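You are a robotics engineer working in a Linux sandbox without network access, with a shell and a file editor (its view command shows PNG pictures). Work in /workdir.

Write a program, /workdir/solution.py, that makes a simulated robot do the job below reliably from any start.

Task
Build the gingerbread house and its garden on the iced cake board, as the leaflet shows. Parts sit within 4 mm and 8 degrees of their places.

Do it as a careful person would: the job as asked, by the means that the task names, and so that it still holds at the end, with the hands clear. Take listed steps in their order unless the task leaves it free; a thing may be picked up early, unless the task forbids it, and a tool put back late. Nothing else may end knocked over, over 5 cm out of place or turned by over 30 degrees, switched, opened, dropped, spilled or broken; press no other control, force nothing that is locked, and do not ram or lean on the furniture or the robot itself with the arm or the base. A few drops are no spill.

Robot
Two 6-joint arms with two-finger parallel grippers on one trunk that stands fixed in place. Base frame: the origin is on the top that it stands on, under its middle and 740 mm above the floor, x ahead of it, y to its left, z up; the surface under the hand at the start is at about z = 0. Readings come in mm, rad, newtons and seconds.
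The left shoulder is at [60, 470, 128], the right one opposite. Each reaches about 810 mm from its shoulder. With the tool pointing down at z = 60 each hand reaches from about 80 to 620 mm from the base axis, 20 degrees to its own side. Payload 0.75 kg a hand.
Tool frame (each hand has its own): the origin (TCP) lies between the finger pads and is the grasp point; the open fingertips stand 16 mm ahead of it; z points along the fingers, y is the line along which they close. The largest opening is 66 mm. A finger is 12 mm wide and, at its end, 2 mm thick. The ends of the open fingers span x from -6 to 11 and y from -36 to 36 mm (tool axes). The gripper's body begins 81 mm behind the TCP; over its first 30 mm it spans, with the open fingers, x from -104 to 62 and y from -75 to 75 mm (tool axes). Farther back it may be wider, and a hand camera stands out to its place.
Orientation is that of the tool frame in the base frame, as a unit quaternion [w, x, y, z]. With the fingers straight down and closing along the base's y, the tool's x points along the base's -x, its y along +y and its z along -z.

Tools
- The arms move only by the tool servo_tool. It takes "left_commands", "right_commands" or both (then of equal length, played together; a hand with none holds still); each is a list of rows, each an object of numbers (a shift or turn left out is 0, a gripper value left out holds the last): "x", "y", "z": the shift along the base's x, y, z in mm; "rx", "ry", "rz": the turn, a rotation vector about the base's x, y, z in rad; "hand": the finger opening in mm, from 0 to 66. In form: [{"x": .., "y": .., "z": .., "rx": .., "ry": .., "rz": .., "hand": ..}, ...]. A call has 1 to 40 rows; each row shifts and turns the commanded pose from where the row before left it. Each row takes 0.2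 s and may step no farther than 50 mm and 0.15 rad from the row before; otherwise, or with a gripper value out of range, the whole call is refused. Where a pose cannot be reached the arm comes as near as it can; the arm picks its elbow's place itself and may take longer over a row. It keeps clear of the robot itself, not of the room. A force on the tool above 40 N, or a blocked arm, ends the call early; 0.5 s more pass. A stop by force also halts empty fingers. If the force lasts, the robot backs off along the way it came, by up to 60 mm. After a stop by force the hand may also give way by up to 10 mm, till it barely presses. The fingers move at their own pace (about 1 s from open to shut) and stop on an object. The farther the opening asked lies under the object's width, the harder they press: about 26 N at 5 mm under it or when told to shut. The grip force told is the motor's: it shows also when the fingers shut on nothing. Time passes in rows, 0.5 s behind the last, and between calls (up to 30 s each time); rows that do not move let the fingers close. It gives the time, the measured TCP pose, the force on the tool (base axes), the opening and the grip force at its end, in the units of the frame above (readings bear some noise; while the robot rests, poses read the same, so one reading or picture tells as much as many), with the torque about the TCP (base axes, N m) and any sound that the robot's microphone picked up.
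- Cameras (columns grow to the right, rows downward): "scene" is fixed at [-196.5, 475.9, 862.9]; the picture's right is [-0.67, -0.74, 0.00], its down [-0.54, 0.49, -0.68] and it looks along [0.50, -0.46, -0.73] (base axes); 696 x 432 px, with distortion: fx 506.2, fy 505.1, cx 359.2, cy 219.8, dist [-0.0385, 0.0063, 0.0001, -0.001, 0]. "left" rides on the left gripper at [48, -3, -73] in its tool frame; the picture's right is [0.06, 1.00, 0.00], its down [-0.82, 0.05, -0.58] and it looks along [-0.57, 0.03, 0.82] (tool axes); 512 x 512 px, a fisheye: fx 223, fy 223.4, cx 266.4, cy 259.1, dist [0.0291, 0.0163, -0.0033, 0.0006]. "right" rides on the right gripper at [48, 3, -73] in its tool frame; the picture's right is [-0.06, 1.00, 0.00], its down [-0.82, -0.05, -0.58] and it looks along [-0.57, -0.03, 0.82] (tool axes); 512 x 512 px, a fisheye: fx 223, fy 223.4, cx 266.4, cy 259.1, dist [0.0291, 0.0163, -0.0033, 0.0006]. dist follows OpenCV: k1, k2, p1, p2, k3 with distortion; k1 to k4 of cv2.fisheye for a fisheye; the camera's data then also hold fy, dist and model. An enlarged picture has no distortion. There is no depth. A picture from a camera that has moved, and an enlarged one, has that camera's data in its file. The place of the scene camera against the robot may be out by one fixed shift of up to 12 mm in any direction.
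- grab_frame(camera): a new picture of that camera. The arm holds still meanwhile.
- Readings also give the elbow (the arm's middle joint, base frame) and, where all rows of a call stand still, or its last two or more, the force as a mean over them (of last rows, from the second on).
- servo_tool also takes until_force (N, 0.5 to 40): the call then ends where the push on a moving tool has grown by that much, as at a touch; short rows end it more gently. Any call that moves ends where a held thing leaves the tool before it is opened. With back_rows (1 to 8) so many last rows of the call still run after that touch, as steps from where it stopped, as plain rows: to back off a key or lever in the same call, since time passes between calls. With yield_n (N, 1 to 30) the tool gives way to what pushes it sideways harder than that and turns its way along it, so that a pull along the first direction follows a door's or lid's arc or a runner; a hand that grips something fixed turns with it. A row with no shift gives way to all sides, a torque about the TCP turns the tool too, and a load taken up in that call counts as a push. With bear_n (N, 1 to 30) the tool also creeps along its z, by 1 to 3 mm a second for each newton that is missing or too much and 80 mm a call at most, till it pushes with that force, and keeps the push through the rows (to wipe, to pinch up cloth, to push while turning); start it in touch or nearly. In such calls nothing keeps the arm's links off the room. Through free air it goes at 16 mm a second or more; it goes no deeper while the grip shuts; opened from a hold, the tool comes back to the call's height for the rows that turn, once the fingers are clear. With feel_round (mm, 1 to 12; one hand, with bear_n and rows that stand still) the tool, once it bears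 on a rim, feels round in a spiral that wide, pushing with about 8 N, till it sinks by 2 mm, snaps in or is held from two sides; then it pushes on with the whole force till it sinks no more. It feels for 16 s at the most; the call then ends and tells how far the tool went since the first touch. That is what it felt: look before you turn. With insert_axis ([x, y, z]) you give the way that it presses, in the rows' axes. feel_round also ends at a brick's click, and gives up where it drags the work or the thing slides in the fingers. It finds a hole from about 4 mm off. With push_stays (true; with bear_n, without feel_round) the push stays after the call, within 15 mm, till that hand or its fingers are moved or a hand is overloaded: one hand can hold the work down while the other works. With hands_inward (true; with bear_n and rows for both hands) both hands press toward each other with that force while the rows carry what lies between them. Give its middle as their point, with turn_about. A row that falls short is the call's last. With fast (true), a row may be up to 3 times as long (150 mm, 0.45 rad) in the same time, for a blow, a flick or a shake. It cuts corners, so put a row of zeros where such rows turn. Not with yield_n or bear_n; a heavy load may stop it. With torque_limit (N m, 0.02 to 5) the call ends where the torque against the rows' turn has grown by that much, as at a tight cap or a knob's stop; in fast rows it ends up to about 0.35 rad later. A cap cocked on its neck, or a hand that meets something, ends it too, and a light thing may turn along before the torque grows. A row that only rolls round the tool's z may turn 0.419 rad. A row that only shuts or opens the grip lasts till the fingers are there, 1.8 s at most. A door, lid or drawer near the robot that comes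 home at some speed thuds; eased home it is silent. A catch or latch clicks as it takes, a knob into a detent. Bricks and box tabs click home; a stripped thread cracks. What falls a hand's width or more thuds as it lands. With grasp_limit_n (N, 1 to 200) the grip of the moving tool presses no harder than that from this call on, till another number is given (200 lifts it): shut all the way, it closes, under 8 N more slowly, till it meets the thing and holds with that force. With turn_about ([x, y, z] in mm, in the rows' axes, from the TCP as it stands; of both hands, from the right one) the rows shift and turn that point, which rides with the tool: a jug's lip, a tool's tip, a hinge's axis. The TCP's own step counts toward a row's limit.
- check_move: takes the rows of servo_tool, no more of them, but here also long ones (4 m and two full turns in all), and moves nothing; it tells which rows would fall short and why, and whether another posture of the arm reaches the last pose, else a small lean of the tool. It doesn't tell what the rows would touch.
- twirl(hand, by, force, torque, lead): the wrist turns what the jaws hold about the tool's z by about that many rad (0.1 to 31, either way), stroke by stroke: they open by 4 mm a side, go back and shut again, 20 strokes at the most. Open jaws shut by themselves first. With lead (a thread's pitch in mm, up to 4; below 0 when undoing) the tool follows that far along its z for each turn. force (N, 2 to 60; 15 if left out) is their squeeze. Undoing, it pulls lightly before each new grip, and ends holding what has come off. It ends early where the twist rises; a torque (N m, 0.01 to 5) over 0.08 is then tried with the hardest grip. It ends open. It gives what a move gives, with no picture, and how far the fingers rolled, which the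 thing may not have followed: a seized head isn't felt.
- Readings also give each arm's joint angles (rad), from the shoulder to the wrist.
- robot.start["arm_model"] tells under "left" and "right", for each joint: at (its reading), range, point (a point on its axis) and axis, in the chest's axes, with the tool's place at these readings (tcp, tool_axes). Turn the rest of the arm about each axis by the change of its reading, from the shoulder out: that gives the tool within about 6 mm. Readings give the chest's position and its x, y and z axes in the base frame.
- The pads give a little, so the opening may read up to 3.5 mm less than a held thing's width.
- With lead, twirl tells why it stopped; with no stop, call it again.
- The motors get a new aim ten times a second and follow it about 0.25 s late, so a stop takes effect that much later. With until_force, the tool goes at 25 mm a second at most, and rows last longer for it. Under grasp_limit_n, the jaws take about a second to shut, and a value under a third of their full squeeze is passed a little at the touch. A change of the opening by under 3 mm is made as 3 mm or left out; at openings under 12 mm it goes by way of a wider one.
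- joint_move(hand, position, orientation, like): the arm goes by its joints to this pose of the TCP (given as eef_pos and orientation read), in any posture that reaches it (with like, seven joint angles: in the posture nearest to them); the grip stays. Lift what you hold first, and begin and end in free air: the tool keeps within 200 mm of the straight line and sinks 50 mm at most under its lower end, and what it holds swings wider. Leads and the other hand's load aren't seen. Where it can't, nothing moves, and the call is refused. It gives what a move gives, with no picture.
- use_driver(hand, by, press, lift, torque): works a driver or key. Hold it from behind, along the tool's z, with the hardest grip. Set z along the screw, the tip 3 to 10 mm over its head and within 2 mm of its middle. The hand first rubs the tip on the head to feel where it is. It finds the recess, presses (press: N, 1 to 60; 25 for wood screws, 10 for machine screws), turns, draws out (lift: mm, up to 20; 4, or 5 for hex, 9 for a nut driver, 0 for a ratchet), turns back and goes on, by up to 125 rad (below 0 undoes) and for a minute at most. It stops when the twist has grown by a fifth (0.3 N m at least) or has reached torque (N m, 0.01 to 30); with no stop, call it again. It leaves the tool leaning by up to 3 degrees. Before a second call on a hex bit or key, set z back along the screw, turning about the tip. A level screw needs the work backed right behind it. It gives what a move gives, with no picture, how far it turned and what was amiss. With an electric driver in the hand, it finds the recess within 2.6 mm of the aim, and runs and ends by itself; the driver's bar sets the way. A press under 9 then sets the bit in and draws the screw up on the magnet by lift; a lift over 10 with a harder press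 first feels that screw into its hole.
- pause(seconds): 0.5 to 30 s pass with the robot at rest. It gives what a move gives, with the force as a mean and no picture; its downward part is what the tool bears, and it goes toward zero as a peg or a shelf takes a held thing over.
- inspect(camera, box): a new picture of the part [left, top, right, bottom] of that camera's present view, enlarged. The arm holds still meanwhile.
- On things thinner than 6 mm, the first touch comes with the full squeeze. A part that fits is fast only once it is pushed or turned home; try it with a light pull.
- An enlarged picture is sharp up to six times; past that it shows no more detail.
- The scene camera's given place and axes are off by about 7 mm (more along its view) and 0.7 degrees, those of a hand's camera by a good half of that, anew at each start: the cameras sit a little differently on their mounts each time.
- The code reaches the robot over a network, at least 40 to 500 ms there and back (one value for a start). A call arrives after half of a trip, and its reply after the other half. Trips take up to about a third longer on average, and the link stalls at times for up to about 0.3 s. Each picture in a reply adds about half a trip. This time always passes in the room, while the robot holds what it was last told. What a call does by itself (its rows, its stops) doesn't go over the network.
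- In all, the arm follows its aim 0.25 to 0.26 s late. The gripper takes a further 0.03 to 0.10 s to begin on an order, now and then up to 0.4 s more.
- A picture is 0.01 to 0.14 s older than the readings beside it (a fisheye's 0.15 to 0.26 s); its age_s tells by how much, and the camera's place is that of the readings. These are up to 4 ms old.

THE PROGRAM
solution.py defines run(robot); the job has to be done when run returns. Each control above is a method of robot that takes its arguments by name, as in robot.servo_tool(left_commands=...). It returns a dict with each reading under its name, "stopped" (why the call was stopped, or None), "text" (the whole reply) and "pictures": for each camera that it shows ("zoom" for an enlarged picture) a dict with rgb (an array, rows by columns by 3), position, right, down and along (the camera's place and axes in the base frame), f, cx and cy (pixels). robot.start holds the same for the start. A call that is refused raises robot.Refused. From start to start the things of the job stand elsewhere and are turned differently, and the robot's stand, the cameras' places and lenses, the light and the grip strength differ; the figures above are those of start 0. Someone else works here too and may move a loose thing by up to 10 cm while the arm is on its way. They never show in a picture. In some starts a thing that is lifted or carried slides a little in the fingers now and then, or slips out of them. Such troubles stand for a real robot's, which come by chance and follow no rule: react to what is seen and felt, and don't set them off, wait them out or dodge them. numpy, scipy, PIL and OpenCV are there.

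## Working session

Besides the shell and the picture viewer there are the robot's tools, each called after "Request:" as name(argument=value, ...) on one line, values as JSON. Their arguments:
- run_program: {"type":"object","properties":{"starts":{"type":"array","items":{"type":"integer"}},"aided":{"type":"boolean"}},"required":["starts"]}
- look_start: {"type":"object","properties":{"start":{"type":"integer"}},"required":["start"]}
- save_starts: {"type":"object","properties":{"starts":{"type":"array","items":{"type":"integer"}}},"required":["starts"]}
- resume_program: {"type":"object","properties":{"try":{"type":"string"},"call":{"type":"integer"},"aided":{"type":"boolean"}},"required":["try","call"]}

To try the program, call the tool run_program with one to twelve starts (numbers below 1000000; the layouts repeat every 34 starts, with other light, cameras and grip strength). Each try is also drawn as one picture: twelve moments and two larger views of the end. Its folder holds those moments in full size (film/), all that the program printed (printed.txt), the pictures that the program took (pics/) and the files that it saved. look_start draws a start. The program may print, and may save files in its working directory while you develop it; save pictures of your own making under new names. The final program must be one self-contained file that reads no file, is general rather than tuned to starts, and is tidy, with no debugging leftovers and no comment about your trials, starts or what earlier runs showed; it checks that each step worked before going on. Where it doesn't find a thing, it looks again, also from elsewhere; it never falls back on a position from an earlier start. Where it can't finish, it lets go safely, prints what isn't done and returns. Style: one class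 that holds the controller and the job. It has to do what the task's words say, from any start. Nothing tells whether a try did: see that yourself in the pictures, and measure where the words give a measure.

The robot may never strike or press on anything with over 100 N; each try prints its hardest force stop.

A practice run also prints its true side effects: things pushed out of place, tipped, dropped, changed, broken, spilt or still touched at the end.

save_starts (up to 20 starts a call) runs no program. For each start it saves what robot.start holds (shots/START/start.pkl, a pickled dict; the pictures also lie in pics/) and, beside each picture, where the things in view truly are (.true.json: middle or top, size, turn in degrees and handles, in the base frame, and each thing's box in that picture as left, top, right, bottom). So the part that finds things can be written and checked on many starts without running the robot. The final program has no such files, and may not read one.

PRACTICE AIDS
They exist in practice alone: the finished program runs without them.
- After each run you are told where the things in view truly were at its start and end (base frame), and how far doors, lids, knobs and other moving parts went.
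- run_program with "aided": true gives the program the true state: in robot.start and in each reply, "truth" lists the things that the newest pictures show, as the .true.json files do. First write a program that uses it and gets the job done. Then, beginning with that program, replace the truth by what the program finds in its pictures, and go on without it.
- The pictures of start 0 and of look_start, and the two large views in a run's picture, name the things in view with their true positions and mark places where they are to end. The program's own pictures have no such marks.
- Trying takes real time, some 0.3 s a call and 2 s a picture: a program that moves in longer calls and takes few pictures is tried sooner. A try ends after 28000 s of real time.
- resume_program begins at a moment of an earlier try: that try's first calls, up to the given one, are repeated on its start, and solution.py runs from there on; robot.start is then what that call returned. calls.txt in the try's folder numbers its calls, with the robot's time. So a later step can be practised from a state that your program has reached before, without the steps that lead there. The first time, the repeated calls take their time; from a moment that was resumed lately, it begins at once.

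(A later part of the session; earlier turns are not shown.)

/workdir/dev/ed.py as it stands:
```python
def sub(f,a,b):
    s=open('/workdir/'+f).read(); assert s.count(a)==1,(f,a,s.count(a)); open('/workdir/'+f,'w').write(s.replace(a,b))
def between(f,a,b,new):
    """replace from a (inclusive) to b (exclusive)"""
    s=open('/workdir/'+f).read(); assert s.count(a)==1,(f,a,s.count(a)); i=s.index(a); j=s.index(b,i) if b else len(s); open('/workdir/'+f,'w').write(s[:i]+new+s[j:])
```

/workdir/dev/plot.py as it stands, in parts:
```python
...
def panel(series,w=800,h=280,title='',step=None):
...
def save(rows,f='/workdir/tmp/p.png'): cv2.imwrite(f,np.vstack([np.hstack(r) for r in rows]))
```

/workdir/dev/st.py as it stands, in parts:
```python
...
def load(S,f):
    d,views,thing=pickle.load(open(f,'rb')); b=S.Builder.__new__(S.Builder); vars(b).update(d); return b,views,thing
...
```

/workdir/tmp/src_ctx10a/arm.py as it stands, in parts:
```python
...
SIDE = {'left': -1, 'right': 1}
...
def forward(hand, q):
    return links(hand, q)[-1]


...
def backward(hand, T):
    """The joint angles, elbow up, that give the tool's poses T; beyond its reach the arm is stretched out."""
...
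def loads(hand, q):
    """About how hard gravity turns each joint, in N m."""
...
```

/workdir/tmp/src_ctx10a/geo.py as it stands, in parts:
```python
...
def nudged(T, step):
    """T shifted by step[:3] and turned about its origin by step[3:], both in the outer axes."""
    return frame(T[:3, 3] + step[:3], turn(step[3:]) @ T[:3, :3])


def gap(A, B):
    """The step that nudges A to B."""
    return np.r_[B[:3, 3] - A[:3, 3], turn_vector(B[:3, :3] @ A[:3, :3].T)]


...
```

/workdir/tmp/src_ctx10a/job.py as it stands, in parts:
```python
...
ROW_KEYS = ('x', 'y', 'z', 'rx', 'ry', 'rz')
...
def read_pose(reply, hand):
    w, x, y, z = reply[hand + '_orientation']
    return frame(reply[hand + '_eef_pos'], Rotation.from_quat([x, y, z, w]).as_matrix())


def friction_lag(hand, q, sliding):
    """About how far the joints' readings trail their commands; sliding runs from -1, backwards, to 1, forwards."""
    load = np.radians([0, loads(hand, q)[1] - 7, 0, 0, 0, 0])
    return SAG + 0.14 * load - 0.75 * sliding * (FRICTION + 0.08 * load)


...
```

```bash
cd /workdir && cat > dev/lagdata.py <<'EOF'
"""per start and hand: (reading q, command q, last direction of each joint, travel) after each free servo call"""
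import pickle,glob,sys,numpy as np
sys.path[:0]=['/workdir/src']
from job import *
def collect(d):
    rows=pickle.load(open(d+'/rows.pkl','rb')); out={h:[] for h in SIDE}; C={h:None for h in SIDE}; Q={h:None for h in SIDE}; run={h:np.zeros(6) for h in SIDE}
    for n,(nm,k,r) in enumerate(rows):
        if nm=='joint_move':
            h=k['hand']; C[h]=read_pose({'a_eef_pos':k['position'],'a_orientation':k['orientation']},'a'); Q[h]=backward(h,read_pose(r,h)); run[h]=np.zeros(6)
        elif nm=='servo_tool':
            for h in SIDE:
                R=k.get(h+'_commands')
                if not R or C[h] is None: continue
                c=backward(h,C[h]); 
                for row in R:
                    C[h]=nudged(C[h],np.array([row.get(a,0) for a in ROW_KEYS],float)); c2=backward(h,C[h]); dq=c2-c; c=c2
                    run[h]=np.where(np.abs(dq)<1e-7,run[h],np.where(np.sign(dq)==np.sign(run[h]),run[h]+dq,dq))
                q=backward(h,read_pose(r,h))
                if r['stopped'] or any('out of reach' in a for a in r): C[h]=None; continue
                if len(R)>1 and 'hand' not in R[0]: out[h].append((n+1,len(R),q,c,q-Q[h],run[h].copy(),loads(h,q)))
                Q[h]=q
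    return out
if __name__=='__main__':
    D={d[-11:]:collect(d) for d in sorted(glob.glob('/workdir/runs/01[678]_start*')) if glob.glob(d+'/rows.pkl')}
    pickle.dump(D,open('/workdir/tmp/lags.pkl','wb'))
EOF
python3 dev/lagdata.py; cat > /tmp/lag1.py <<'EOF'
import pickle,numpy as np
np.set_printoptions(precision=2,suppress=True,linewidth=200)
D=pickle.load(open('/workdir/tmp/lags.pkl','rb'))
for d,H in D.items():
    for h,rows in H.items():
        s=d[-2:]+h[0]
        for j in range(6):
            X,y=[],[]
            for n,m,q,c,dq,run,g in rows:
                if m>5 and abs(run[j])>np.radians(4) and dq[j]*run[j]>0 and abs(dq[j])>np.radians(2):
                    sg=np.sign(run[j]); gl=g[1]-7 if j==1 else g[2]-5 if j==2 else 0
                    X.append([1,-sg,gl,-sg*gl]); y.append(np.degrees(q[j]-c[j]))
            X,y=np.array(X),np.array(y)
            if len(y)<8: s+=' |  -'; continue
            w=np.ones(len(y))
            for _ in range(5):
                p=np.linalg.solve(X.T@(X*w[:,None])+1e-3*np.eye(4),X.T@(w*y)); r=y-X@p; w=1/(1+(r/.15)**2)
            s+=' | %5.2f %.2f'%tuple(p[:2])+(' %5.2f %5.2f'%tuple(p[2:]) if j in(1,2) else '')+' (%.2f)'%np.median(np.abs(r))
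        print(s)
EOF
python3 /tmp/lag1.py
```

```text
36l |  0.10 0.22 (0.15) |  1.20 0.88  0.18  0.10 (0.18) |  0.14 0.38 -0.06 -0.02 (0.24) |  0.01 0.19 (0.20) |  0.07 0.19 (0.13) |  0.13 0.15 (0.16)
36r | -0.05 0.13 (0.09) |  1.17 1.04  0.15  0.07 (0.19) |  0.09 0.43 -0.20 -0.43 (0.27) | -0.03 0.22 (0.13) |  0.19 0.13 (0.22) |  0.02 0.19 (0.15)
38l |  0.37 0.34 (0.18) |  1.28 0.87  0.23  0.11 (0.20) |  0.19 0.26  0.13 -0.12 (0.27) | -0.07 0.11 (0.10) | -0.04 0.20 (0.20) |  0.39 0.08 (0.22)
38r |  0.09 0.08 (0.12) |  0.82 1.09  0.25  0.10 (0.19) |  0.72 0.48 -0.25 -0.34 (0.18) | -0.10 0.13 (0.17) | -0.05 0.24 (0.17) |  0.08 0.14 (0.19)
39l | -0.06 0.19 (0.10) |  1.16 0.97  0.12  0.12 (0.12) |  0.49 0.32  0.08 -0.06 (0.19) | -0.01 0.14 (0.15) | -0.22 0.30 (0.17) |  0.14 0.22 (0.16)
39r |  0.11 0.11 (0.09) |  0.97 0.89  0.10  0.10 (0.19) |  0.73 0.49 -0.28 -0.37 (0.21) | -0.10 0.25 (0.16) | -0.18 0.23 (0.22) |  0.06 0.22 (0.13)
40l |  0.02 0.15 (0.11) |  1.17 0.95  0.16  0.07 (0.14) |  0.48 0.38  0.15  0.00 (0.15) | -0.01 0.23 (0.19) | -0.11 0.20 (0.17) | -0.08 0.25 (0.19)
40r |  0.03 0.24 (0.11) |  1.26 0.97  0.14  0.08 (0.12) |  0.12 0.33 -0.06  0.04 (0.17) | -0.08 0.25 (0.15) |  0.02 0.12 (0.19) |  0.05 0.15 (0.16)
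41l | -0.18 0.20 (0.18) |  1.26 0.93  0.09  0.02 (0.26) | -0.26 0.40  0.24  0.42 (0.36) | -0.06 0.25 (0.22) |  0.20 0.14 (0.21) | -0.08 0.15 (0.24)
41r |  0.07 0.21 (0.12) |  1.12 0.99  0.14  0.12 (0.16) |  0.35 0.39 -0.18 -0.16 (0.21) | -0.18 0.29 (0.20) |  0.03 0.21 (0.27) | -0.09 0.24 (0.18)
42l |  0.15 0.14 (0.15) |  1.15 0.93  0.17  0.13 (0.15) |  0.52 0.43  0.06  0.14 (0.22) | -0.03 0.18 (0.19) | -0.18 0.26 (0.25) |  0.02 0.09 (0.20)
42r | -0.03 0.21 (0.13) |  1.20 1.01  0.16  0.06 (0.11) |  0.28 0.35  0.61  0.48 (0.21) |  0.00 0.19 (0.11) | -0.12 0.16 (0.20) | -0.09 0.19 (0.19)
43l |  0.02 0.13 (0.06) |  1.16 0.91  0.17  0.08 (0.06) |  0.24 0.30  0.02  0.02 (0.10) | -0.06 0.17 (0.13) |  0.07 0.25 (0.12) | -0.05 0.16 (0.15)
43r | -0.04 0.16 (0.07) |  1.04 0.90  0.14  0.09 (0.07) |  0.53 0.45 -0.17 -0.19 (0.12) |  0.02 0.24 (0.10) | -0.17 0.26 (0.14) | -0.06 0.20 (0.15)
44l | -0.07 0.17 (0.06) |  1.06 1.07  0.18  0.11 (0.08) |  0.30 0.45  0.07 -0.18 (0.10) | -0.01 0.23 (0.15) |  0.05 0.24 (0.10) | -0.08 0.21 (0.11)
44r | -0.10 0.20 (0.13) |  1.16 0.96  0.12  0.07 (0.12) |  0.07 0.41  0.35  0.52 (0.17) |  0.01 0.21 (0.11) |  0.17 0.16 (0.11) | -0.09 0.19 (0.15)
45l |  0.09 0.23 (0.09) |  1.08 0.92  0.16  0.07 (0.08) |  0.29 0.51  0.01  0.03 (0.18) | -0.08 0.24 (0.09) |  0.05 0.22 (0.10) |  0.15 0.25 (0.18)
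45r | -0.09 0.16 (0.09) |  1.09 0.90  0.10  0.07 (0.10) | -0.05 0.31 -0.13  0.04 (0.19) |  0.02 0.25 (0.11) |  0.34 0.12 (0.20) | -0.01 0.16 (0.18)
46l | -0.16 0.11 (0.09) |  1.13 1.07  0.15  0.11 (0.08) |  0.27 0.34 -0.16 -0.04 (0.15) | -0.07 0.18 (0.10) |  0.07 0.16 (0.16) | -0.25 0.22 (0.19)
46r |  0.01 0.05 (0.14) |  1.00 0.92  0.22  0.05 (0.10) |  0.25 0.45  0.26  0.43 (0.11) | -0.01 0.15 (0.13) |  0.17 0.18 (0.12) |  0.06 0.27 (0.18)
47l |  0.00 0.14 (0.07) |  1.08 1.04  0.22  0.05 (0.05) |  0.18 0.43 -0.13  0.03 (0.06) | -0.13 0.14 (0.19) |  0.22 0.20 (0.07) |  0.05 0.19 (0.13)
47r |  0.09 0.19 (0.06) |  1.10 1.10  0.21  0.10 (0.05) |  0.25 0.43 -0.11  0.00 (0.09) | -0.06 0.24 (0.08) |  0.16 0.20 (0.17) |  0.17 0.22 (0.17)
48l | -0.02 0.17 (0.10) |  1.11 1.03  0.15  0.13 (0.12) |  0.31 0.43 -0.13 -0.50 (0.15) | -0.08 0.23 (0.18) |  0.07 0.25 (0.11) | -0.04 0.20 (0.20)
48r |  0.05 0.24 (0.13) |  1.34 0.90  0.18  0.10 (0.09) |  0.21 0.35  0.37  0.03 (0.09) |  0.06 0.24 (0.09) | -0.07 0.18 (0.16) |  0.12 0.24 (0.17)
49l | -0.01 0.17 (0.07) |  1.21 0.94  0.19  0.03 (0.10) |  0.31 0.33  0.17 -0.26 (0.10) | -0.03 0.19 (0.12) | -0.09 0.30 (0.11) | -0.05 0.25 (0.09)
49r |  0.02 0.13 (0.12) |  0.98 0.94  0.11  0.11 (0.12) |  0.43 0.43 -0.10 -0.13 (0.18) | -0.05 0.22 (0.14) |  0.14 0.20 (0.12) |  0.09 0.15 (0.13)
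50l | -0.11 0.20 (0.09) |  1.08 1.05  0.20  0.06 (0.08) |  0.41 0.39  0.21  0.05 (0.12) | -0.08 0.23 (0.13) | -0.10 0.29 (0.10) | -0.10 0.30 (0.15)
50r |  0.05 0.20 (0.10) |  1.19 1.06  0.17  0.06 (0.08) |  0.07 0.35  0.43 -0.11 (0.15) | -0.01 0.23 (0.11) |  0.10 0.21 (0.16) |  0.06 0.19 (0.14)
51l | -0.01 0.14 (0.08) |  1.16 0.90  0.22  0.05 (0.10) |  0.24 0.41  0.25  0.20 (0.10) | -0.01 0.28 (0.11) |  0.08 0.20 (0.10) |  0.06 0.25 (0.13)
51r | -0.04 0.22 (0.06) |  1.17 1.12  0.16  0.04 (0.10) |  0.31 0.53  0.32  0.21 (0.10) | -0.09 0.20 (0.12) | -0.06 0.22 (0.15) | -0.06 0.16 (0.13)
68l |  0.04 0.20 (0.10) |  1.23 1.03  0.19  0.08 (0.17) |  0.20 0.29  0.45  0.37 (0.20) | -0.14 0.20 (0.15) | -0.07 0.17 (0.17) |  0.04 0.14 (0.15)
68r | -0.05 0.18 (0.13) |  1.28 0.90  0.12  0.10 (0.17) |  0.35 0.34  0.21  0.25 (0.16) | -0.02 0.19 (0.12) | -0.20 0.21 (0.18) | -0.15 0.24 (0.18)
69l |  0.05 0.19 (0.11) |  1.41 1.00  0.22  0.06 (0.30) | -0.35 -0.01  0.26 -0.32 (0.35) | -0.03 0.16 (0.17) |  0.14 0.14 (0.20) |  0.19 0.27 (0.26)
69r | -0.02 0.13 (0.12) |  1.09 1.01  0.14  0.09 (0.11) |  0.11 0.39  0.13  0.43 (0.21) | -0.00 0.20 (0.11) |  0.19 0.26 (0.21) |  0.03 0.18 (0.17)
72l |  0.14 0.10 (0.14) |  1.11 0.85  0.23  0.16 (0.16) |  0.49 0.41  0.09 -0.07 (0.20) |  0.08 0.21 (0.18) | -0.12 0.27 (0.22) | -0.09 0.12 (0.16)
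72r |  0.08 0.17 (0.12) |  1.13 1.01  0.22  0.06 (0.20) |  0.17 0.38 -0.12 -0.29 (0.24) | -0.10 0.20 (0.12) | -0.01 0.17 (0.21) |  0.04 0.28 (0.23)
75l |  0.11 0.10 (0.14) |  0.75 1.08  0.22  0.06 (0.17) |  0.41 0.45 -0.44 -0.20 (0.19) | -0.18 0.23 (0.15) |  0.24 0.19 (0.24) |  0.06 0.22 (0.18)
75r |  0.04 0.17 (0.09) |  0.80 0.78  0.04  0.11 (0.25) |  0.61 0.44 -0.05  0.01 (0.31) | -0.15 0.21 (0.17) | -0.02 0.24 (0.18) | -0.10 0.13 (0.18)
79l |  0.06 0.12 (0.13) |  0.91 0.90  0.14  0.16 (0.19) |  0.90 0.66  0.01 -0.04 (0.22) | -0.03 0.20 (0.16) | -0.14 0.23 (0.17) |  0.05 0.18 (0.14)
79r | -0.09 0.08 (0.12) |  0.76 0.79  0.04  0.11 (0.17) |  0.70 0.48 -0.15  0.20 (0.25) | -0.03 0.17 (0.18) |  0.08 0.28 (0.15) | -0.04 0.22 (0.18)
80l | -0.17 -0.01 (0.17) |  0.89 1.11  0.08  0.13 (0.13) |  0.70 0.52 -0.94 -0.52 (0.29) | -0.03 0.18 (0.16) | -0.04 0.18 (0.29) | -0.10 0.36 (0.24)
80r | -0.05 0.06 (0.13) |  0.93 0.83  0.12  0.09 (0.17) |  0.80 0.52  0.33  0.41 (0.32) | -0.05 0.27 (0.17) | -0.25 0.27 (0.28) |  0.11 0.22 (0.24)
81l |  0.07 0.14 (0.11) |  1.04 1.04  0.18  0.11 (0.13) |  0.65 0.40 -0.12 -0.24 (0.16) | -0.05 0.21 (0.16) | -0.12 0.17 (0.16) |  0.12 0.23 (0.12)
81r | -0.05 0.21 (0.09) |  1.13 0.98  0.15  0.07 (0.11) |  0.13 0.49  0.01  0.26 (0.14) | -0.08 0.23 (0.16) |  0.10 0.20 (0.17) | -0.09 0.22 (0.15)
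87l | -0.14 0.08 (0.12) |  0.91 1.15  0.15  0.05 (0.15) |  0.29 0.51 -0.31 -0.12 (0.36) | -0.06 0.32 (0.19) |  0.26 0.04 (0.23) | -0.07 0.30 (0.26)
87r | -0.07 0.13 (0.11) |  1.14 0.94  0.15  0.04 (0.17) |  0.19 0.38  0.05  0.01 (0.17) |  0.06 0.19 (0.18) |  0.02 0.17 (0.20) |  0.02 0.26 (0.14)
```

```bash
cd /workdir && cat > /tmp/lag2.py <<'EOF'
import pickle,numpy as np,sys
sys.path[:0]=['/workdir/src']
from job import *
import matplotlib; matplotlib.use('Agg'); import matplotlib.pyplot as plt
EOF
python3 /tmp/lag2.py; cat dev/plot.py
```

```text
import cv2,numpy as np
COL=[(200,80,0),(0,120,255),(0,160,0),(0,0,220),(180,0,180),(120,120,0),(0,0,0)]
def panel(series,w=800,h=280,title='',step=None):
    im=np.full((h,w,3),255,np.uint8); ys=np.concatenate([np.asarray(s[0]) for s in series]); lo,hi=ys.min(),ys.max(); hi+=1e-6; n=max(len(s[0]) for s in series)
    Y=lambda y:(h-10-(np.asarray(y)-lo)/(hi-lo)*(h-20)); step=step or 10**np.floor(np.log10((hi-lo)/2))
    for g in np.arange(np.ceil(lo/step)*step,hi,step): cv2.line(im,(30,int(Y(g))),(w,int(Y(g))),(225,225,225)); cv2.putText(im,'%g'%round(g,4),(0,int(Y(g))+3),0,.33,(0,0,0))
    for y,c,dots in series:
        p=np.c_[35+np.arange(len(y))*(w-40)/max(n-1,1),Y(y)]; cv2.polylines(im,[(p*16).astype(np.int32)],False,COL[c],1,cv2.LINE_AA,4)
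        if dots:
            for q in p: cv2.circle(im,tuple(q.astype(int)),2,COL[c],-1)
    cv2.putText(im,title,(40,12),0,.45,(0,0,0)); return im
def save(rows,f='/workdir/tmp/p.png'): cv2.imwrite(f,np.vstack([np.hstack(r) for r in rows]))Traceback (most recent call last):
  File "/tmp/lag2.py", line 4, in <module>
    import matplotlib; matplotlib.use('Agg'); import matplotlib.pyplot as plt
    ^^^^^^^^^^^^^^^^^
ModuleNotFoundError: No module named 'matplotlib'
```

```bash
cd /workdir && cat > /tmp/lag2.py <<'EOF'
import pickle,numpy as np,sys
sys.path[:0]=['/workdir/src']
from job import *
np.set_printoptions(precision=2,suppress=True,linewidth=200)
D=pickle.load(open('/workdir/tmp/lags.pkl','rb'))
rows=pickle.load(open('/workdir/runs/018_start69/rows.pkl','rb'))
for n,m,q,c,dq,run,g in D['018_start69']['left']:
    if m>5 and n<480 or 222<n<245:
        sg=np.sign(run); res=np.degrees(q-c-friction_lag('left',q,sg/.75))
        ja=np.delete(rows[n-1][2]['left_joint angles'],2)
        print(n,m,np.degrees(q).round().astype(int),''.join('+' if r>.02 else '-' if r<-.02 else '.' for r in run),res,np.degrees(ja-q)[1:3])
EOF
python3 /tmp/lag2.py | head -90
```

```text
4 12 [55 13 72 11 91 15] .-++-- [-0.03  0.22  0.15  0.1  -0.05  0.04] [-0.01  0.09]
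6 7 [60 12 76  2 83 -3] +-+--- [ 0.03  0.15  0.15 -0.1  -0.31  0.15] [ 0.06 -0.09]
8 19 [56  8 90 15 64 71] --++-+ [-0.22  0.12  0.01  0.12  0.19 -0.21] [-0.    0.06]
13 31 [ 47  12  81  13  76 -54] -+--+- [-0.07  0.43 -0.68 -0.36  0.48  0.21] [-0.    0.04]
15 22 [  65    4  101  -13   44 -125] +-+--- [ 0.21  0.22 -0.06 -0.35  0.22  0.32] [0.01 0.05]
20 40 [ 34   1 102  34  67   2] --.+++ [-0.02  0.14  0.33 -0.27  0.1   0.1 ] [-0.01  0.03]
21 26 [ 15   2 110  65  75  70] -+++-- [-0.   -0.13 -0.14 -0.54 -0.1   0.53] [ 0.03 -0.04]
23 40 [ 75   1  92 -23  71 -24] +----- [-0.21  0.15 -0.51  0.38  0.18 -0.49] [-0.03 -0.03]
24 6 [ 76   5  92 -25  71 -25] ++---- [-0.06  0.04 -0.54  0.07 -0.14 -0.49] [ 0.06 -0.  ]
26 30 [ 17 -14  98   0  96  17] --++++ [-0.03  0.1   0.02  0.16  0.19 -0.27] [ 0.08 -0.03]
48 11 [ 36   1  77   3 110   4] ++-++- [ 0.04  0.49 -0.96  0.23  0.55  0.12] [-0.08 -0.01]
50 39 [  26   13   75   12  109 -155] -+-+.- [-0.05  0.33 -0.66  0.2  -0.22 -0.12] [-0.04  0.02]
52 14 [   0  -11   98   25   98 -148] --++-+ [ 0.05  0.47 -0.52 -0.07  0.08  0.29] [0.02 0.09]
54 28 [ -2 -37 118  24  90 -34] --+.-+ [-0.01  0.06 -0.07 -0.24  0.03  0.14] [-0.02 -0.  ]
56 40 [ 68   0  84 -16 106 122] ++--++ [ 0.02  0.15 -0.43 -0.1  -0.11 -0.3 ] [-0.08  0.02]
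58 13 [ 46  16  71  -4 112 162] -+-+++ [ 0.12  0.36 -0.97  0.09  0.53  0.08] [-0.15  0.19]
60 35 [ 18 -14  98   0  96  17] --++-- [ 0.06 -0.09 -0.08  0.27 -0.04 -0.03] [ 0.05 -0.04]
75 23 [ 22   7  97  15  68 106] ++-+-+ [ 0.24  0.2  -0.82 -0.2   0.46  0.43] [0.05 0.02]
77 6 [ 22   8  98  16  65 105] .+++-. [ 0.12 -0.12  0.06 -0.19 -0.28  0.15] [0.07 0.02]
93 18 [ 49  36  54  10  77 140] ++--++ [ 0.12  0.12 -0.42 -0.47  0.1   0.05] [-0.    0.14]
124 6 [ 49  35  55  11  76 139] ..-.+. [-0.11  0.91 -0.13 -0.43 -0.13 -0.09] [ 0.11 -0.1 ]
147 7 [ 49  35  56  11  75 139] .--.+. [-0.05 -0.17 -1.53 -0.37  1.2   0.12] [-0.03  0.17]
180 9 [ 48  33  58  11  75 139] .--.+. [ 0.14  0.86 -1.48 -0.52  0.67  0.54] [-0.11  0.24]
185 21 [ 10   4 100   1  75 100] --+-+- [ 0.12  0.42 -0.55 -0.3   0.56  0.14] [-0.05  0.12]
201 40 [ 60  16  45   2  94 -28] ++-.+- [ 0.19  0.79 -1.54  0.34  0.96 -0.02] [-0.01  0.02]
202 12 [ 60  39  45   2  94 -29] ++-.+- [ 0.22  0.68 -2.21  0.39  0.94 -0.24] [-0.05  0.01]
223 3 [ 59  37  55   3  85 -29] .++.-. [-0.11  0.7  -0.32 -0.01  0.3  -0.21] [ 0.11 -0.12]
224 3 [ 59  37  55   3  85 -29] .++.-. [-0.14  0.6  -0.59  0.39  0.66 -0.11] [0.02 0.01]
225 3 [ 59  37  55   3  84 -29] .++.-. [-0.08  0.56 -0.68  0.02  0.54 -0.04] [ 0.03 -0.06]
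226 3 [ 59  36  56   3  83 -29] .-+.-. [-0.11 -1.1  -0.5  -0.02  0.11 -0.17] [ 0.05 -0.06]
227 3 [ 59  36  56   3  83 -29] ..+.-. [-0.12  1.34 -1.04  0.37  0.37 -0.17] [-0.    0.04]
228 2 [ 59  36  56   3  84 -29] ..-... [-0.26  1.22 -1.31  0.32  1.06  0.16] [0.04 0.03]
231 7 [ 59  36  52   4  87 -29] ..-.+. [-0.15  1.72 -1.35  0.48  0.76  0.16] [ 0.05 -0.05]
232 4 [ 59  36  54   3  85 -29] ..+.-. [-0.26  0.2  -1.19  0.31  0.74 -0.11] [ 0.16 -0.14]
235 3 [ 59  36  56   4  83 -29] .-+.-. [ 0.09  0.81 -1.4   0.32  0.91 -0.07] [-0.07  0.17]
236 5 [ 59  35  56   4  84 -29] .--... [-0.2   0.9  -1.72  0.36  1.02 -0.09] [0.  0.1]
237 3 [ 59  35  57   4  82 -29] .-+.-. [ 0.17  0.71 -0.96  0.24  0.44 -0.07] [ 0.04 -0.01]
238 2 [ 59  35  58   4  82 -29] ..+.-. [ 0.07  3.08 -0.66  0.24  0.22  0.25] [ 0.   -0.05]
239 3 [ 59  35  58   4  81 -29] ..+.-. [-0.12  2.32 -0.57  0.33  0.09  0.18] [-0.01  0.05]
240 3 [ 59  35  59   4  81 -29] ..+.-. [-0.03 -0.07 -0.71  0.32  0.24  0.28] [ 0.03 -0.02]
241 3 [ 59  35  59   4  80 -29] ..+.-. [-0.08  2.06 -0.77  0.32  0.43  0.01] [ 0.12 -0.18]
242 3 [ 59  35  59   4  80 -29] .++.-. [-0.18  1.12 -1.17  0.38  0.68 -0.09] [-0.03  0.11]
243 3 [ 59  35  59   4  80 -29] ..+.-. [-0.09 -0.55 -1.73  0.04  1.12  0.12] [0.07 0.03]
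244 2 [ 59  35  59   4  80 -29] ..-.+. [-0.26  1.14 -0.96  0.38  0.53 -0.27] [ 0.17 -0.11]
247 7 [ 59  35  55   4  84 -29] .--.+. [-0.15 -0.12 -1.91  0.21  1.37  0.02] [-0.    0.12]
263 7 [ 59  33  57   5  82 -30] .--.+. [ 0.06 -0.32 -1.24  0.07  0.79 -0.03] [ 0.11 -0.21]
285 7 [ 59  33  58   5  81 -30] .--.+. [ 0.05 -0.28 -1.72  0.08  1.2  -0.12] [ 0.04 -0.12]
301 7 [ 58  32  59   6  79 -30] .--.+. [ 0.16 -0.26 -1.97  0.02  1.35  0.08] [ 0.13 -0.13]
318 8 [ 58  31  61   5  77 -30] .--.+. [-0.18 -0.03 -1.56  0.01  1.08  0.01] [0.05 0.06]
338 7 [ 58  30  65   7  73 -31] .--.+. [ 0.1  -0.07 -1.   -0.15  0.46  0.08] [ 0.08 -0.09]
386 9 [ 57  27  65   8  76 -32] .--.+. [-0.15  0.54 -1.22  0.13  0.73 -0.  ] [ 0.03 -0.14]
391 26 [   8   -3  123   35   58 -101] --++-- [ 0.36  0.06 -0.59 -0.31  0.42  0.72] [ 0.06 -0.03]
393 6 [   8   -2  125   37   56 -102] .+++-- [ 0.18  0.02 -0.5  -0.14  0.56  0.16] [-0.1   0.14]
407 40 [ 72  29  49 -27  84  75] ++--++ [ 0.07  0.93 -1.83  0.03  0.94 -0.23] [-0.13  0.27]
408 8 [ 73  38  49 -27  84  75] ++--++ [ 0.12  0.88 -2.24  0.06  0.82 -0.27] [0.02 0.01]
459 8 [ 75  39  59 -28  76  82] +--.+. [-0.05  0.37 -1.01  0.54  0.21 -0.41] [ 0.1  -0.21]
464 38 [ 12  -5 120   2  62 101] --++-+ [ 0.52  0.19 -0.45 -0.07  0.2   0.72] [ 0.06 -0.02]
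```

```bash
cd /workdir && cat > /tmp/lag3.py <<'EOF'
import pickle,numpy as np,sys
sys.path[:0]=['/workdir/src','/workdir/dev']
from job import *
from plot import *
D=pickle.load(open('/workdir/tmp/lags.pkl','rb'))
P=[]
for d,h in (('018_start69','left'),('018_start80','left'),('018_start75','right'),('018_start79','left'),('018_start68','left'),('017_start47','left')):
    R=[]
    for n,m,q,c,dq,run,g in D[d][h]:
        if m>5 and (np.abs(run[:3])>.03).all() and (np.abs(dq[:3])>.02).all():
            sg=np.sign(run); R.append(gap(forward(h,c+friction_lag(h,q,sg/.75)),forward(h,q)))
    R=np.array(R); P.append(panel([(R[:,k],k,True) for k in range(3)],w=640,title=d+h))
save([P[:2],P[2:4],P[4:]])
EOF
python3 /tmp/lag3.py
```

```text
(no output)
```

View /workdir/tmp/p.png

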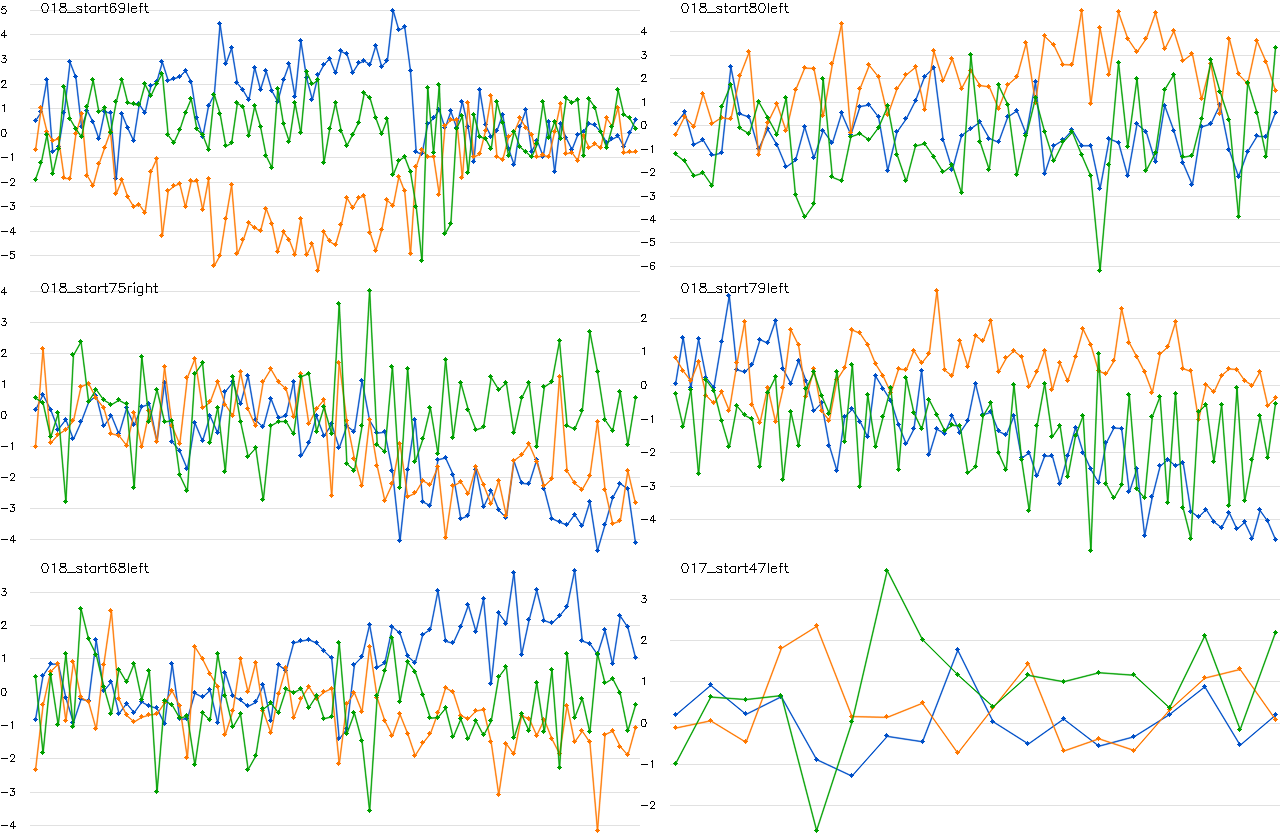

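```bash
cd /workdir && cat > /tmp/lag4.py <<'EOF'
import pickle,numpy as np,sys
sys.path[:0]=['/workdir/src','/workdir/dev']
from job import *
np.set_printoptions(precision=2,suppress=True,linewidth=200)
def test(d,dm,dr,mode):
    rows=pickle.load(open('/workdir/runs/'+d+'/rows.pkl','rb')); out=[]
    for h in SIDE:
        C=None; R_=[]; run=np.zeros(6)
        for n,(nm,k,r) in enumerate(rows):
            if nm=='joint_move' and k['hand']==h: C=read_pose({'a_eef_pos':k['position'],'a_orientation':k['orientation']},'a')
            elif nm=='servo_tool':
                if r['stopped']: C=None
                R=k.get(h+'_commands')
                if not R or C is None: continue
                c=backward(h,C)
                for row in R:
                    s=np.array([row.get(a,0) for a in ROW_KEYS],float)
                    if mode=='row': s=np.r_[s[:3].round(dm),s[3:].round(dr)]
                    C=nudged(C,s)
                    if mode=='pose': C[:3,3]=C[:3,3].round(dm)
                    c2=backward(h,C); dq=c2-c; c=c2
                    run=np.where(np.abs(dq)<1e-7,run,np.where(np.sign(dq)==np.sign(run),run+dq,dq))
                if mode=='call': C[:3,3]=C[:3,3].round(dm)
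                q=backward(h,read_pose(r,h))
                if len(R)>5 and (np.abs(run[:3])>.03).all(): R_.append(gap(forward(h,c+friction_lag(h,q,np.sign(run)/.75)),forward(h,q)))
        R_=np.array(R_); out.append(np.median(np.abs(R_),0)*[1,1,1,57,57,57])
    return np.mean(out,0)
for dm,dr,mode in ((9,9,'row'),(1,3,'row'),(1,4,'row'),(1,9,'row'),(2,4,'row'),(0,9,'row'),(1,9,'pose'),(1,9,'call')):
    print(dm,dr,mode,np.mean([test(d,dm,dr,mode) for d in ('018_start69','018_start80','018_start79')],0),flush=True)
EOF
python3 /tmp/lag4.py; sed -n 1,12p runs/018_start69/calls.txt | cut -c1-400
```

```text
9 9 row [0.97 1.34 1.25 0.18 0.16 0.14]
1 3 row [0.51 0.55 0.85 0.46 0.54 0.72]
1 4 row [0.53 0.53 0.85 0.18 0.15 0.15]
1 9 row [0.53 0.52 0.85 0.17 0.15 0.14]
2 4 row [0.96 1.31 1.22 0.18 0.15 0.15]
0 9 row [10.59 16.66  9.71  0.17  0.16  0.13]
1 9 pose [0.53 0.52 0.85 0.17 0.15 0.14]
1 9 call [1.   1.31 1.15 0.17 0.16 0.14]
1 1.2 s joint_move
2 4.5 s servo_tool
3 5.4 s joint_move
4 8.5 s servo_tool
5 8.7 s grab_frame
6 12.4 s servo_tool
7 12.8 s grab_frame
8 17.9 s servo_tool
9 18.1 s grab_frame
10 21.0 s servo_tool
11 21.2 s inspect
12 23.0 s servo_tool
```

```bash
cd /workdir; python3 - <<'EOF'
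import sys; sys.path.insert(0,'/workdir/dev')
from ed import *
sub('dev/lagdata.py',"np.array([row.get(a,0) for a in ROW_KEYS],float))","np.array([round(row.get(a,0),1 if len(a)==1 else 4) for a in ROW_KEYS],float))")
EOF
python3 dev/lagdata.py; python3 /tmp/lag1.py | tail -24; cat /tmp/s1.txt
```

```text
48l |  0.01 0.18 (0.08) |  1.18 0.98  0.18  0.11 (0.15) |  0.29 0.38  0.17 -0.09 (0.10) | -0.09 0.23 (0.16) | -0.00 0.25 (0.16) |  0.09 0.16 (0.16)
48r | -0.01 0.20 (0.07) |  1.09 0.86  0.15  0.10 (0.09) |  0.35 0.41 -0.02 -0.09 (0.07) |  0.05 0.22 (0.07) | -0.02 0.25 (0.10) |  0.10 0.24 (0.17)
49l | -0.04 0.13 (0.10) |  1.12 0.98  0.14  0.08 (0.09) |  0.29 0.39  0.16 -0.27 (0.07) | -0.01 0.21 (0.10) |  0.02 0.27 (0.10) | -0.06 0.25 (0.10)
49r | -0.03 0.19 (0.06) |  1.10 0.94  0.15  0.09 (0.07) |  0.36 0.36  0.08  0.19 (0.09) | -0.02 0.24 (0.12) |  0.06 0.19 (0.15) |  0.04 0.15 (0.15)
50l | -0.01 0.23 (0.04) |  1.12 1.03  0.18  0.09 (0.04) |  0.38 0.38  0.09  0.05 (0.07) | -0.03 0.15 (0.12) | -0.02 0.26 (0.11) | -0.09 0.21 (0.14)
50r |  0.02 0.19 (0.08) |  1.12 1.03  0.16  0.07 (0.05) |  0.26 0.41 -0.02 -0.04 (0.11) | -0.02 0.21 (0.08) | -0.00 0.25 (0.08) |  0.03 0.21 (0.12)
51l | -0.05 0.12 (0.08) |  1.11 0.90  0.19  0.07 (0.06) |  0.35 0.42  0.17  0.17 (0.07) |  0.02 0.23 (0.14) |  0.05 0.19 (0.10) | -0.06 0.27 (0.14)
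51r |  0.02 0.22 (0.08) |  1.08 1.08  0.14  0.05 (0.06) |  0.36 0.52  0.09  0.12 (0.11) | -0.09 0.19 (0.11) | -0.03 0.19 (0.15) | -0.01 0.18 (0.15)
68l |  0.02 0.18 (0.06) |  1.09 1.03  0.18  0.10 (0.09) |  0.40 0.37  0.25  0.19 (0.10) | -0.15 0.21 (0.16) | -0.07 0.15 (0.14) |  0.03 0.17 (0.14)
68r |  0.00 0.19 (0.08) |  1.09 0.96  0.15  0.10 (0.07) |  0.37 0.35  0.14  0.05 (0.10) | -0.00 0.20 (0.15) | -0.04 0.22 (0.12) | -0.12 0.22 (0.14)
69l | -0.00 0.15 (0.08) |  1.17 1.09  0.17  0.09 (0.09) |  0.35 0.39  0.11  0.04 (0.13) | -0.02 0.19 (0.13) |  0.02 0.22 (0.12) |  0.08 0.25 (0.15)
69r | -0.01 0.14 (0.06) |  1.10 1.01  0.15  0.09 (0.09) |  0.35 0.42  0.00 -0.04 (0.12) |  0.02 0.21 (0.14) | -0.00 0.25 (0.12) |  0.02 0.23 (0.12)
72l | -0.01 0.12 (0.11) |  1.05 0.89  0.17  0.13 (0.10) |  0.48 0.40 -0.01 -0.06 (0.14) |  0.07 0.19 (0.16) | -0.04 0.35 (0.16) | -0.24 0.14 (0.23)
72r |  0.04 0.17 (0.09) |  0.99 1.00  0.16  0.03 (0.14) |  0.33 0.45 -0.08 -0.12 (0.19) | -0.14 0.20 (0.14) |  0.02 0.12 (0.14) |  0.05 0.30 (0.17)
75l | -0.02 0.16 (0.10) |  1.12 1.01  0.17  0.08 (0.11) |  0.35 0.42 -0.03  0.01 (0.15) | -0.10 0.20 (0.13) |  0.01 0.28 (0.15) | -0.14 0.17 (0.15)
75r |  0.06 0.23 (0.09) |  1.05 0.82  0.11  0.10 (0.10) |  0.39 0.42 -0.08 -0.10 (0.14) | -0.14 0.20 (0.17) | -0.02 0.23 (0.21) | -0.12 0.17 (0.13)
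79l |  0.04 0.22 (0.12) |  1.10 0.91  0.16  0.06 (0.09) |  0.29 0.40  0.11  0.11 (0.13) | -0.06 0.23 (0.19) |  0.09 0.15 (0.20) |  0.07 0.22 (0.16)
79r |  0.01 0.17 (0.07) |  1.12 0.86  0.15  0.09 (0.08) |  0.32 0.33  0.19  0.15 (0.12) | -0.02 0.17 (0.18) |  0.04 0.19 (0.14) |  0.03 0.28 (0.17)
80l | -0.03 0.12 (0.07) |  1.16 1.09  0.14  0.12 (0.10) |  0.32 0.35 -0.19 -0.28 (0.17) | -0.03 0.21 (0.14) |  0.02 0.10 (0.17) |  0.10 0.28 (0.22)
80r |  0.02 0.16 (0.11) |  1.09 0.85  0.13  0.08 (0.13) |  0.28 0.37 -0.17 -0.08 (0.17) | -0.04 0.28 (0.15) |  0.01 0.26 (0.23) |  0.12 0.23 (0.23)
81l | -0.01 0.17 (0.06) |  1.16 1.00  0.18  0.08 (0.10) |  0.34 0.36 -0.46 -0.30 (0.13) | -0.06 0.19 (0.15) |  0.05 0.16 (0.17) |  0.11 0.23 (0.13)
81r | -0.02 0.21 (0.08) |  1.11 0.97  0.13  0.09 (0.05) |  0.33 0.49  0.11  0.17 (0.11) | -0.05 0.26 (0.14) | -0.00 0.27 (0.14) | -0.08 0.24 (0.13)
87l |  0.03 0.14 (0.07) |  1.10 0.99  0.15  0.10 (0.07) |  0.36 0.43  0.16  0.06 (0.10) | -0.07 0.26 (0.14) |  0.01 0.17 (0.12) |  0.03 0.24 (0.17)
87r | -0.06 0.13 (0.09) |  1.14 0.91  0.13  0.08 (0.17) |  0.24 0.36 -0.09 -0.07 (0.19) |  0.10 0.21 (0.16) |  0.06 0.18 (0.23) |  0.07 0.31 (0.13)
44 76 17/17 34s chimney ? [ 124. -144.   21.] yaw13 up1.00 g912; lollipop ? [ 282. -395.   48.] yaw92 up1.00 g257
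45 74 17/17 34s chimney ? [ 125. -153.   19.] yaw104 up1.00 g818; lollipop ? [ 279. -392.   46.] yaw89 up1.00 g237
46 74 17/17 34s roof 7mm -1deg up1.00 g11624; chimney ? [ 121. -221.   20.] yaw89 up1.00 g1077; door 6mm 9deg up1.00 g476; lollipop ? [ 279. -444.   47.] yaw89 up1.00 g288
47 75 17/17 34s roof 8mm 2deg up1.00 g11456; window gable 8mm 1deg up1.00 g5411; doorway gable 8mm 1deg up1.00 g3702; wall 9mm 0deg up1.00 g3537; pointed tree 7mm -1deg up1.00 g1115; door 5mm 9deg up1.00 g578; chimney ? [ 149. -230.   17.] yaw152 up1.00 g1755; cane 8mm 4deg up1.00 g448; lollipop ? [ 289. -390.   47.] yaw93 up1.00 g199
48 75 17/17 34s chimney ? [ 239. -249.   29.] yaw-153 up1.00 g1930
```

```bash
cd /workdir && cat > /tmp/lag5.py <<'EOF'
import pickle,numpy as np,sys
sys.path[:0]=['/workdir/src']
from job import *
np.set_printoptions(precision=2,suppress=True,linewidth=200)
D=pickle.load(open('/workdir/tmp/lags.pkl','rb'))
d,h,lo,hi=sys.argv[1],sys.argv[2],int(sys.argv[3]),int(sys.argv[4])
pc=None
for n,m,q,c,dq,run,g in D[d][h]:
    if lo<=n<=hi:
        L=g[1]-7; mid=np.array([0,1.1+.155*L,.34,0,0,0]); fr=np.array([.17,.97+.085*L,.4,.21,.22,.22])
        print(n,m,'dc',np.degrees(c-pc)[[0,1,2,4]],'dq',np.degrees(dq)[[0,1,2,4]],'state',((mid-np.degrees(q-c))/fr)[[0,1,2,4]],'dz %.1f'%(forward(h,q)-forward(h,q-dq))[2,3])
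    pc=c
EOF
python3 /tmp/lag5.py 018_start69 left 202 246;python3 /tmp/lag5.py 018_start69 left 98 121
```

```text
202 12 dc [-0.01 23.09  0.08  0.05] dq [ 0.03 23.25 -0.67 -0.01] state [ 0.01  1.    0.91 -0.1 ] dz -208.1
209 3 dc [-0.6  -3.6   4.91 -3.8 ] dq [-0.49 -1.14  5.22 -3.55] state [-0.62 -1.01  0.15 -1.28] dz -16.7
210 5 dc [ 0.23 -0.4  -1.93  1.01] dq [ 0.   -0.17 -1.76  0.77] state [ 0.71 -1.2  -0.29 -0.2 ] dz 11.0
211 3 dc [ 0.04 -0.6   2.81 -1.95] dq [-0.05 -0.72  2.34 -1.9 ] state [ 1.28 -1.11  0.9  -0.45] dz -5.5
212 2 dc [-0.12 -0.16  0.66 -0.5 ] dq [ 0.05 -0.31  0.98 -0.64] state [ 0.27 -1.    0.11  0.2 ] dz -2.3
215 3 dc [-0.04  0.64  0.74 -0.81] dq [ 0.01 -0.07  0.21 -0.39] state [-0.04 -0.42  1.44 -1.69] dz -0.4
216 3 dc [-0.15 -0.72  1.1  -0.95] dq [-0.06 -0.01  1.17 -1.14] state [-0.57 -1.    1.25 -0.84] dz -6.1
217 2 dc [ 0.34 -0.11  0.38 -0.27] dq [ 0.15 -0.09  0.81 -0.48] state [ 0.56 -1.02  0.17  0.09] dz -3.5
218 5 dc [-0.27  1.88 -3.15  2.45] dq [-0.13 -0.02 -2.85  2.59] state [-0.24  0.54 -0.58 -0.54] dz 15.2
219 4 dc [-0.03 -0.24  2.29 -1.85] dq [-0.03  0.04  1.61 -1.76] state [-0.25  0.3   1.11 -0.93] dz -8.8
220 2 dc [ 0.19 -1.52  0.91 -0.68] dq [-0.05  0.06  0.61 -0.48] state [ 1.18 -0.99  1.85 -1.84] dz -3.8
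221 3 dc [-0.02 -0.15  0.66 -0.61] dq [ 0.04 -0.06  0.98 -0.78] state [ 0.85 -1.06  1.06 -1.06] dz -4.6
222 3 dc [ 0.07  1.1   0.33 -0.48] dq [ 0.05 -0.02  0.9  -0.88] state [ 0.92 -0.14 -0.35  0.76] dz -4.5
223 3 dc [-0.19  1.09  0.23 -0.43] dq [ 0.05 -0.13  0.34 -0.29] state [-0.48  0.85 -0.62  0.11] dz -0.6
224 3 dc [-0.04  0.26  0.11 -0.37] dq [-0.08  0.15 -0.13 -0.02] state [-0.29  0.95 -0.02 -1.5 ] dz -0.7
225 3 dc [ 0.29  0.13  0.35 -0.48] dq [-0.02  0.1   0.24 -0.59] state [ 1.54  0.97  0.26 -1.  ] dz -2.1
226 3 dc [ 0.05 -1.37  0.9  -0.71] dq [ 0.02 -0.53  1.09 -1.14] state [ 1.72  0.28 -0.21  0.97] dz -0.7
227 3 dc [ 0.04  0.03  0.6  -0.28] dq [ 0.02 -0.01  0.02 -0.01] state [ 1.79  0.31  1.25 -0.24] dz -0.0
228 2 dc [-0.3   0.12 -1.61  0.65] dq [-0.07 -0.04 -0.79  0.8 ] state [ 0.41  0.43 -0.81 -0.93] dz 4.5
231 7 dc [-0.21 -0.51 -3.57  3.32] dq [-0.11 -0.13 -3.42  2.95] state [-0.19  0.12 -1.2   0.75] dz 19.3
232 4 dc [-0.   -1.04  3.07 -1.86] dq [-0.12 -0.    2.1  -1.33] state [ 0.51 -0.73  1.22 -1.66] dz -11.2
235 3 dc [ 0.17 -0.75  2.09 -2.18] dq [ 0.15 -0.11  1.8  -1.97] state [ 0.64 -1.26  1.93 -2.62] dz -8.3
236 5 dc [-0.25 -0.69 -1.36  1.03] dq [-0.17 -0.64 -0.55  0.56] state [ 0.12 -1.31 -0.08 -0.5 ] dz 9.0
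237 3 dc [ 0.07 -0.27  2.03 -1.55] dq [ 0.07 -0.44  1.71 -1.61] state [ 0.14 -1.18  0.7  -0.24] dz -4.9
238 2 dc [ 0.09  0.03  0.27 -0.27] dq [-0.01 -0.08  0.55 -0.48] state [ 0.72 -1.09 -0.    0.71] dz -2.2
239 3 dc [ 0.14  0.77  0.39 -0.49] dq [-0.04  0.01  0.47 -0.63] state [ 1.77 -0.46 -0.22  1.34] dz -2.5
240 3 dc [ 0.04 -0.12  0.58 -0.57] dq [ 0.14 -0.04  0.47 -0.44] state [ 1.21 -0.53  0.06  0.73] dz -2.1
241 3 dc [-0.38  0.25  0.53 -0.54] dq [-0.04 -0.09  0.45 -0.35] state [-0.75 -0.25  0.27 -0.14] dz -1.5
242 3 dc [-0.05  0.94  0.39 -0.5 ] dq [-0.16  0.03 -0.05 -0.22] state [-0.1   0.5   1.38 -1.43] dz 0.1
243 3 dc [ 0.27 -0.97  0.81 -0.68] dq [-0.01 -0.15  0.25 -0.24] state [ 1.58 -0.18  2.78 -3.4 ] dz 0.1
244 2 dc [-0.28  0.72 -2.29  1.4 ] dq [-0.07 -0.1  -0.44  0.27] state [ 0.37  0.5  -1.84  1.73] dz 3.4
99 4 dc [-0.3  -2.37  3.03 -1.97] dq [ 0.07  0.18  1.83 -1.3 ] state [-1.3  -0.86  0.6  -0.12] dz -11.7
102 3 dc [-0.13  0.16  0.83 -0.92] dq [-0.02 -0.05  1.17 -1.1 ] state [-1.94 -0.69 -0.24  0.71] dz -5.7
103 2 dc [-0.08  0.57  0.12 -0.28] dq [-0.22 -0.01  0.25 -0.27] state [-1.07 -0.21 -0.58  0.65] dz -0.9
104 2 dc [-0.03  0.62 -0.01 -0.13] dq [-0.01  0.01 -0.04  0.04] state [-1.19  0.3  -0.51 -0.15] dz 0.1
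105 2 dc [-0.02  0.82 -0.4  -0.08] dq [-0.17  0.08 -0.12 -0.25] state [-0.35  0.91 -1.22  0.61] dz 0.2
106 2 dc [ 0.39 -1.66  0.93 -0.37] dq [ 0.12 -0.03  0.03  0.07] state [ 1.27 -0.43  1.03 -1.37] dz -0.0
107 2 dc [ 0.01 -0.55  0.36 -0.25] dq [ 0.13 -0.06  0.73 -0.32] state [ 0.54 -0.84  0.11 -1.06] dz -3.6
108 5 dc [-0.35  0.79 -2.89  2.25] dq [-0.12 -0.11 -1.83  1.24] state [-0.83 -0.1  -2.52  3.52] dz 11.0
109 3 dc [ 0.41 -0.99  2.33 -1.58] dq [ 0.18  0.04  1.1  -0.66] state [ 0.5  -0.95  0.55 -0.64] dz -6.4
110 2 dc [-0.34  0.84  0.07 -0.2 ] dq [-0.07 -0.06  0.09 -0.03] state [-1.09 -0.2   0.49 -1.4 ] dz 0.1
111 2 dc [ 0.05  1.32 -0.32 -0.14] dq [-0.    0.42 -0.46 -0.07] state [-0.79  0.55  0.86 -1.73] dz -1.3
112 2 dc [ 0.1  -1.72  0.84 -0.33] dq [-0.02 -0.05  0.32 -0.17] state [-0.08 -0.83  2.17 -2.42] dz -1.1
113 2 dc [-0.2  -0.49  0.24 -0.1 ] dq [-0.14 -0.09  0.85 -0.38] state [-0.47 -1.16  0.64 -1.17] dz -3.9
114 5 dc [ 0.28  0.26 -3.1   2.42] dq [ 0.06  0.01 -2.92  2.51] state [ 0.8  -0.95  0.17 -1.61] dz 15.3
115 4 dc [ 0.16 -0.23  2.11 -1.67] dq [ 0.18 -0.11  1.99 -1.88] state [ 0.64 -1.06  0.49 -0.64] dz -9.4
116 2 dc [-0.3   0.42  0.15 -0.19] dq [-0.03  0.05  0.32 -0.25] state [-0.98 -0.75  0.06 -0.4 ] dz -2.1
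117 4 dc [-0.12  0.53 -2.48  1.95] dq [-0.16 -0.16 -1.7   1.28] state [-0.74 -0.18 -1.88  2.66] dz 10.7
118 3 dc [ 0.4  -1.14  2.   -1.2 ] dq [ 0.13 -0.29  1.69 -0.92] state [ 0.86 -0.88 -1.09  1.38] dz -6.5
119 3 dc [-0.01  2.23 -0.54 -0.29] dq [ 0.19 -0.04  0.   -0.11] state [-0.31  1.   -2.45  0.56] dz 0.5
120 3 dc [-0.49  0.28  0.42 -0.32] dq [-0.39  0.13  0.   -0.4 ] state [-0.93  1.13 -1.39  0.93] dz -0.8
121 2 dc [ 0.23 -0.92 -0.43  0.33] dq [-0.01  0.11 -0.26  0.49] state [ 0.49  0.28 -1.82  0.18] dz -0.0
```

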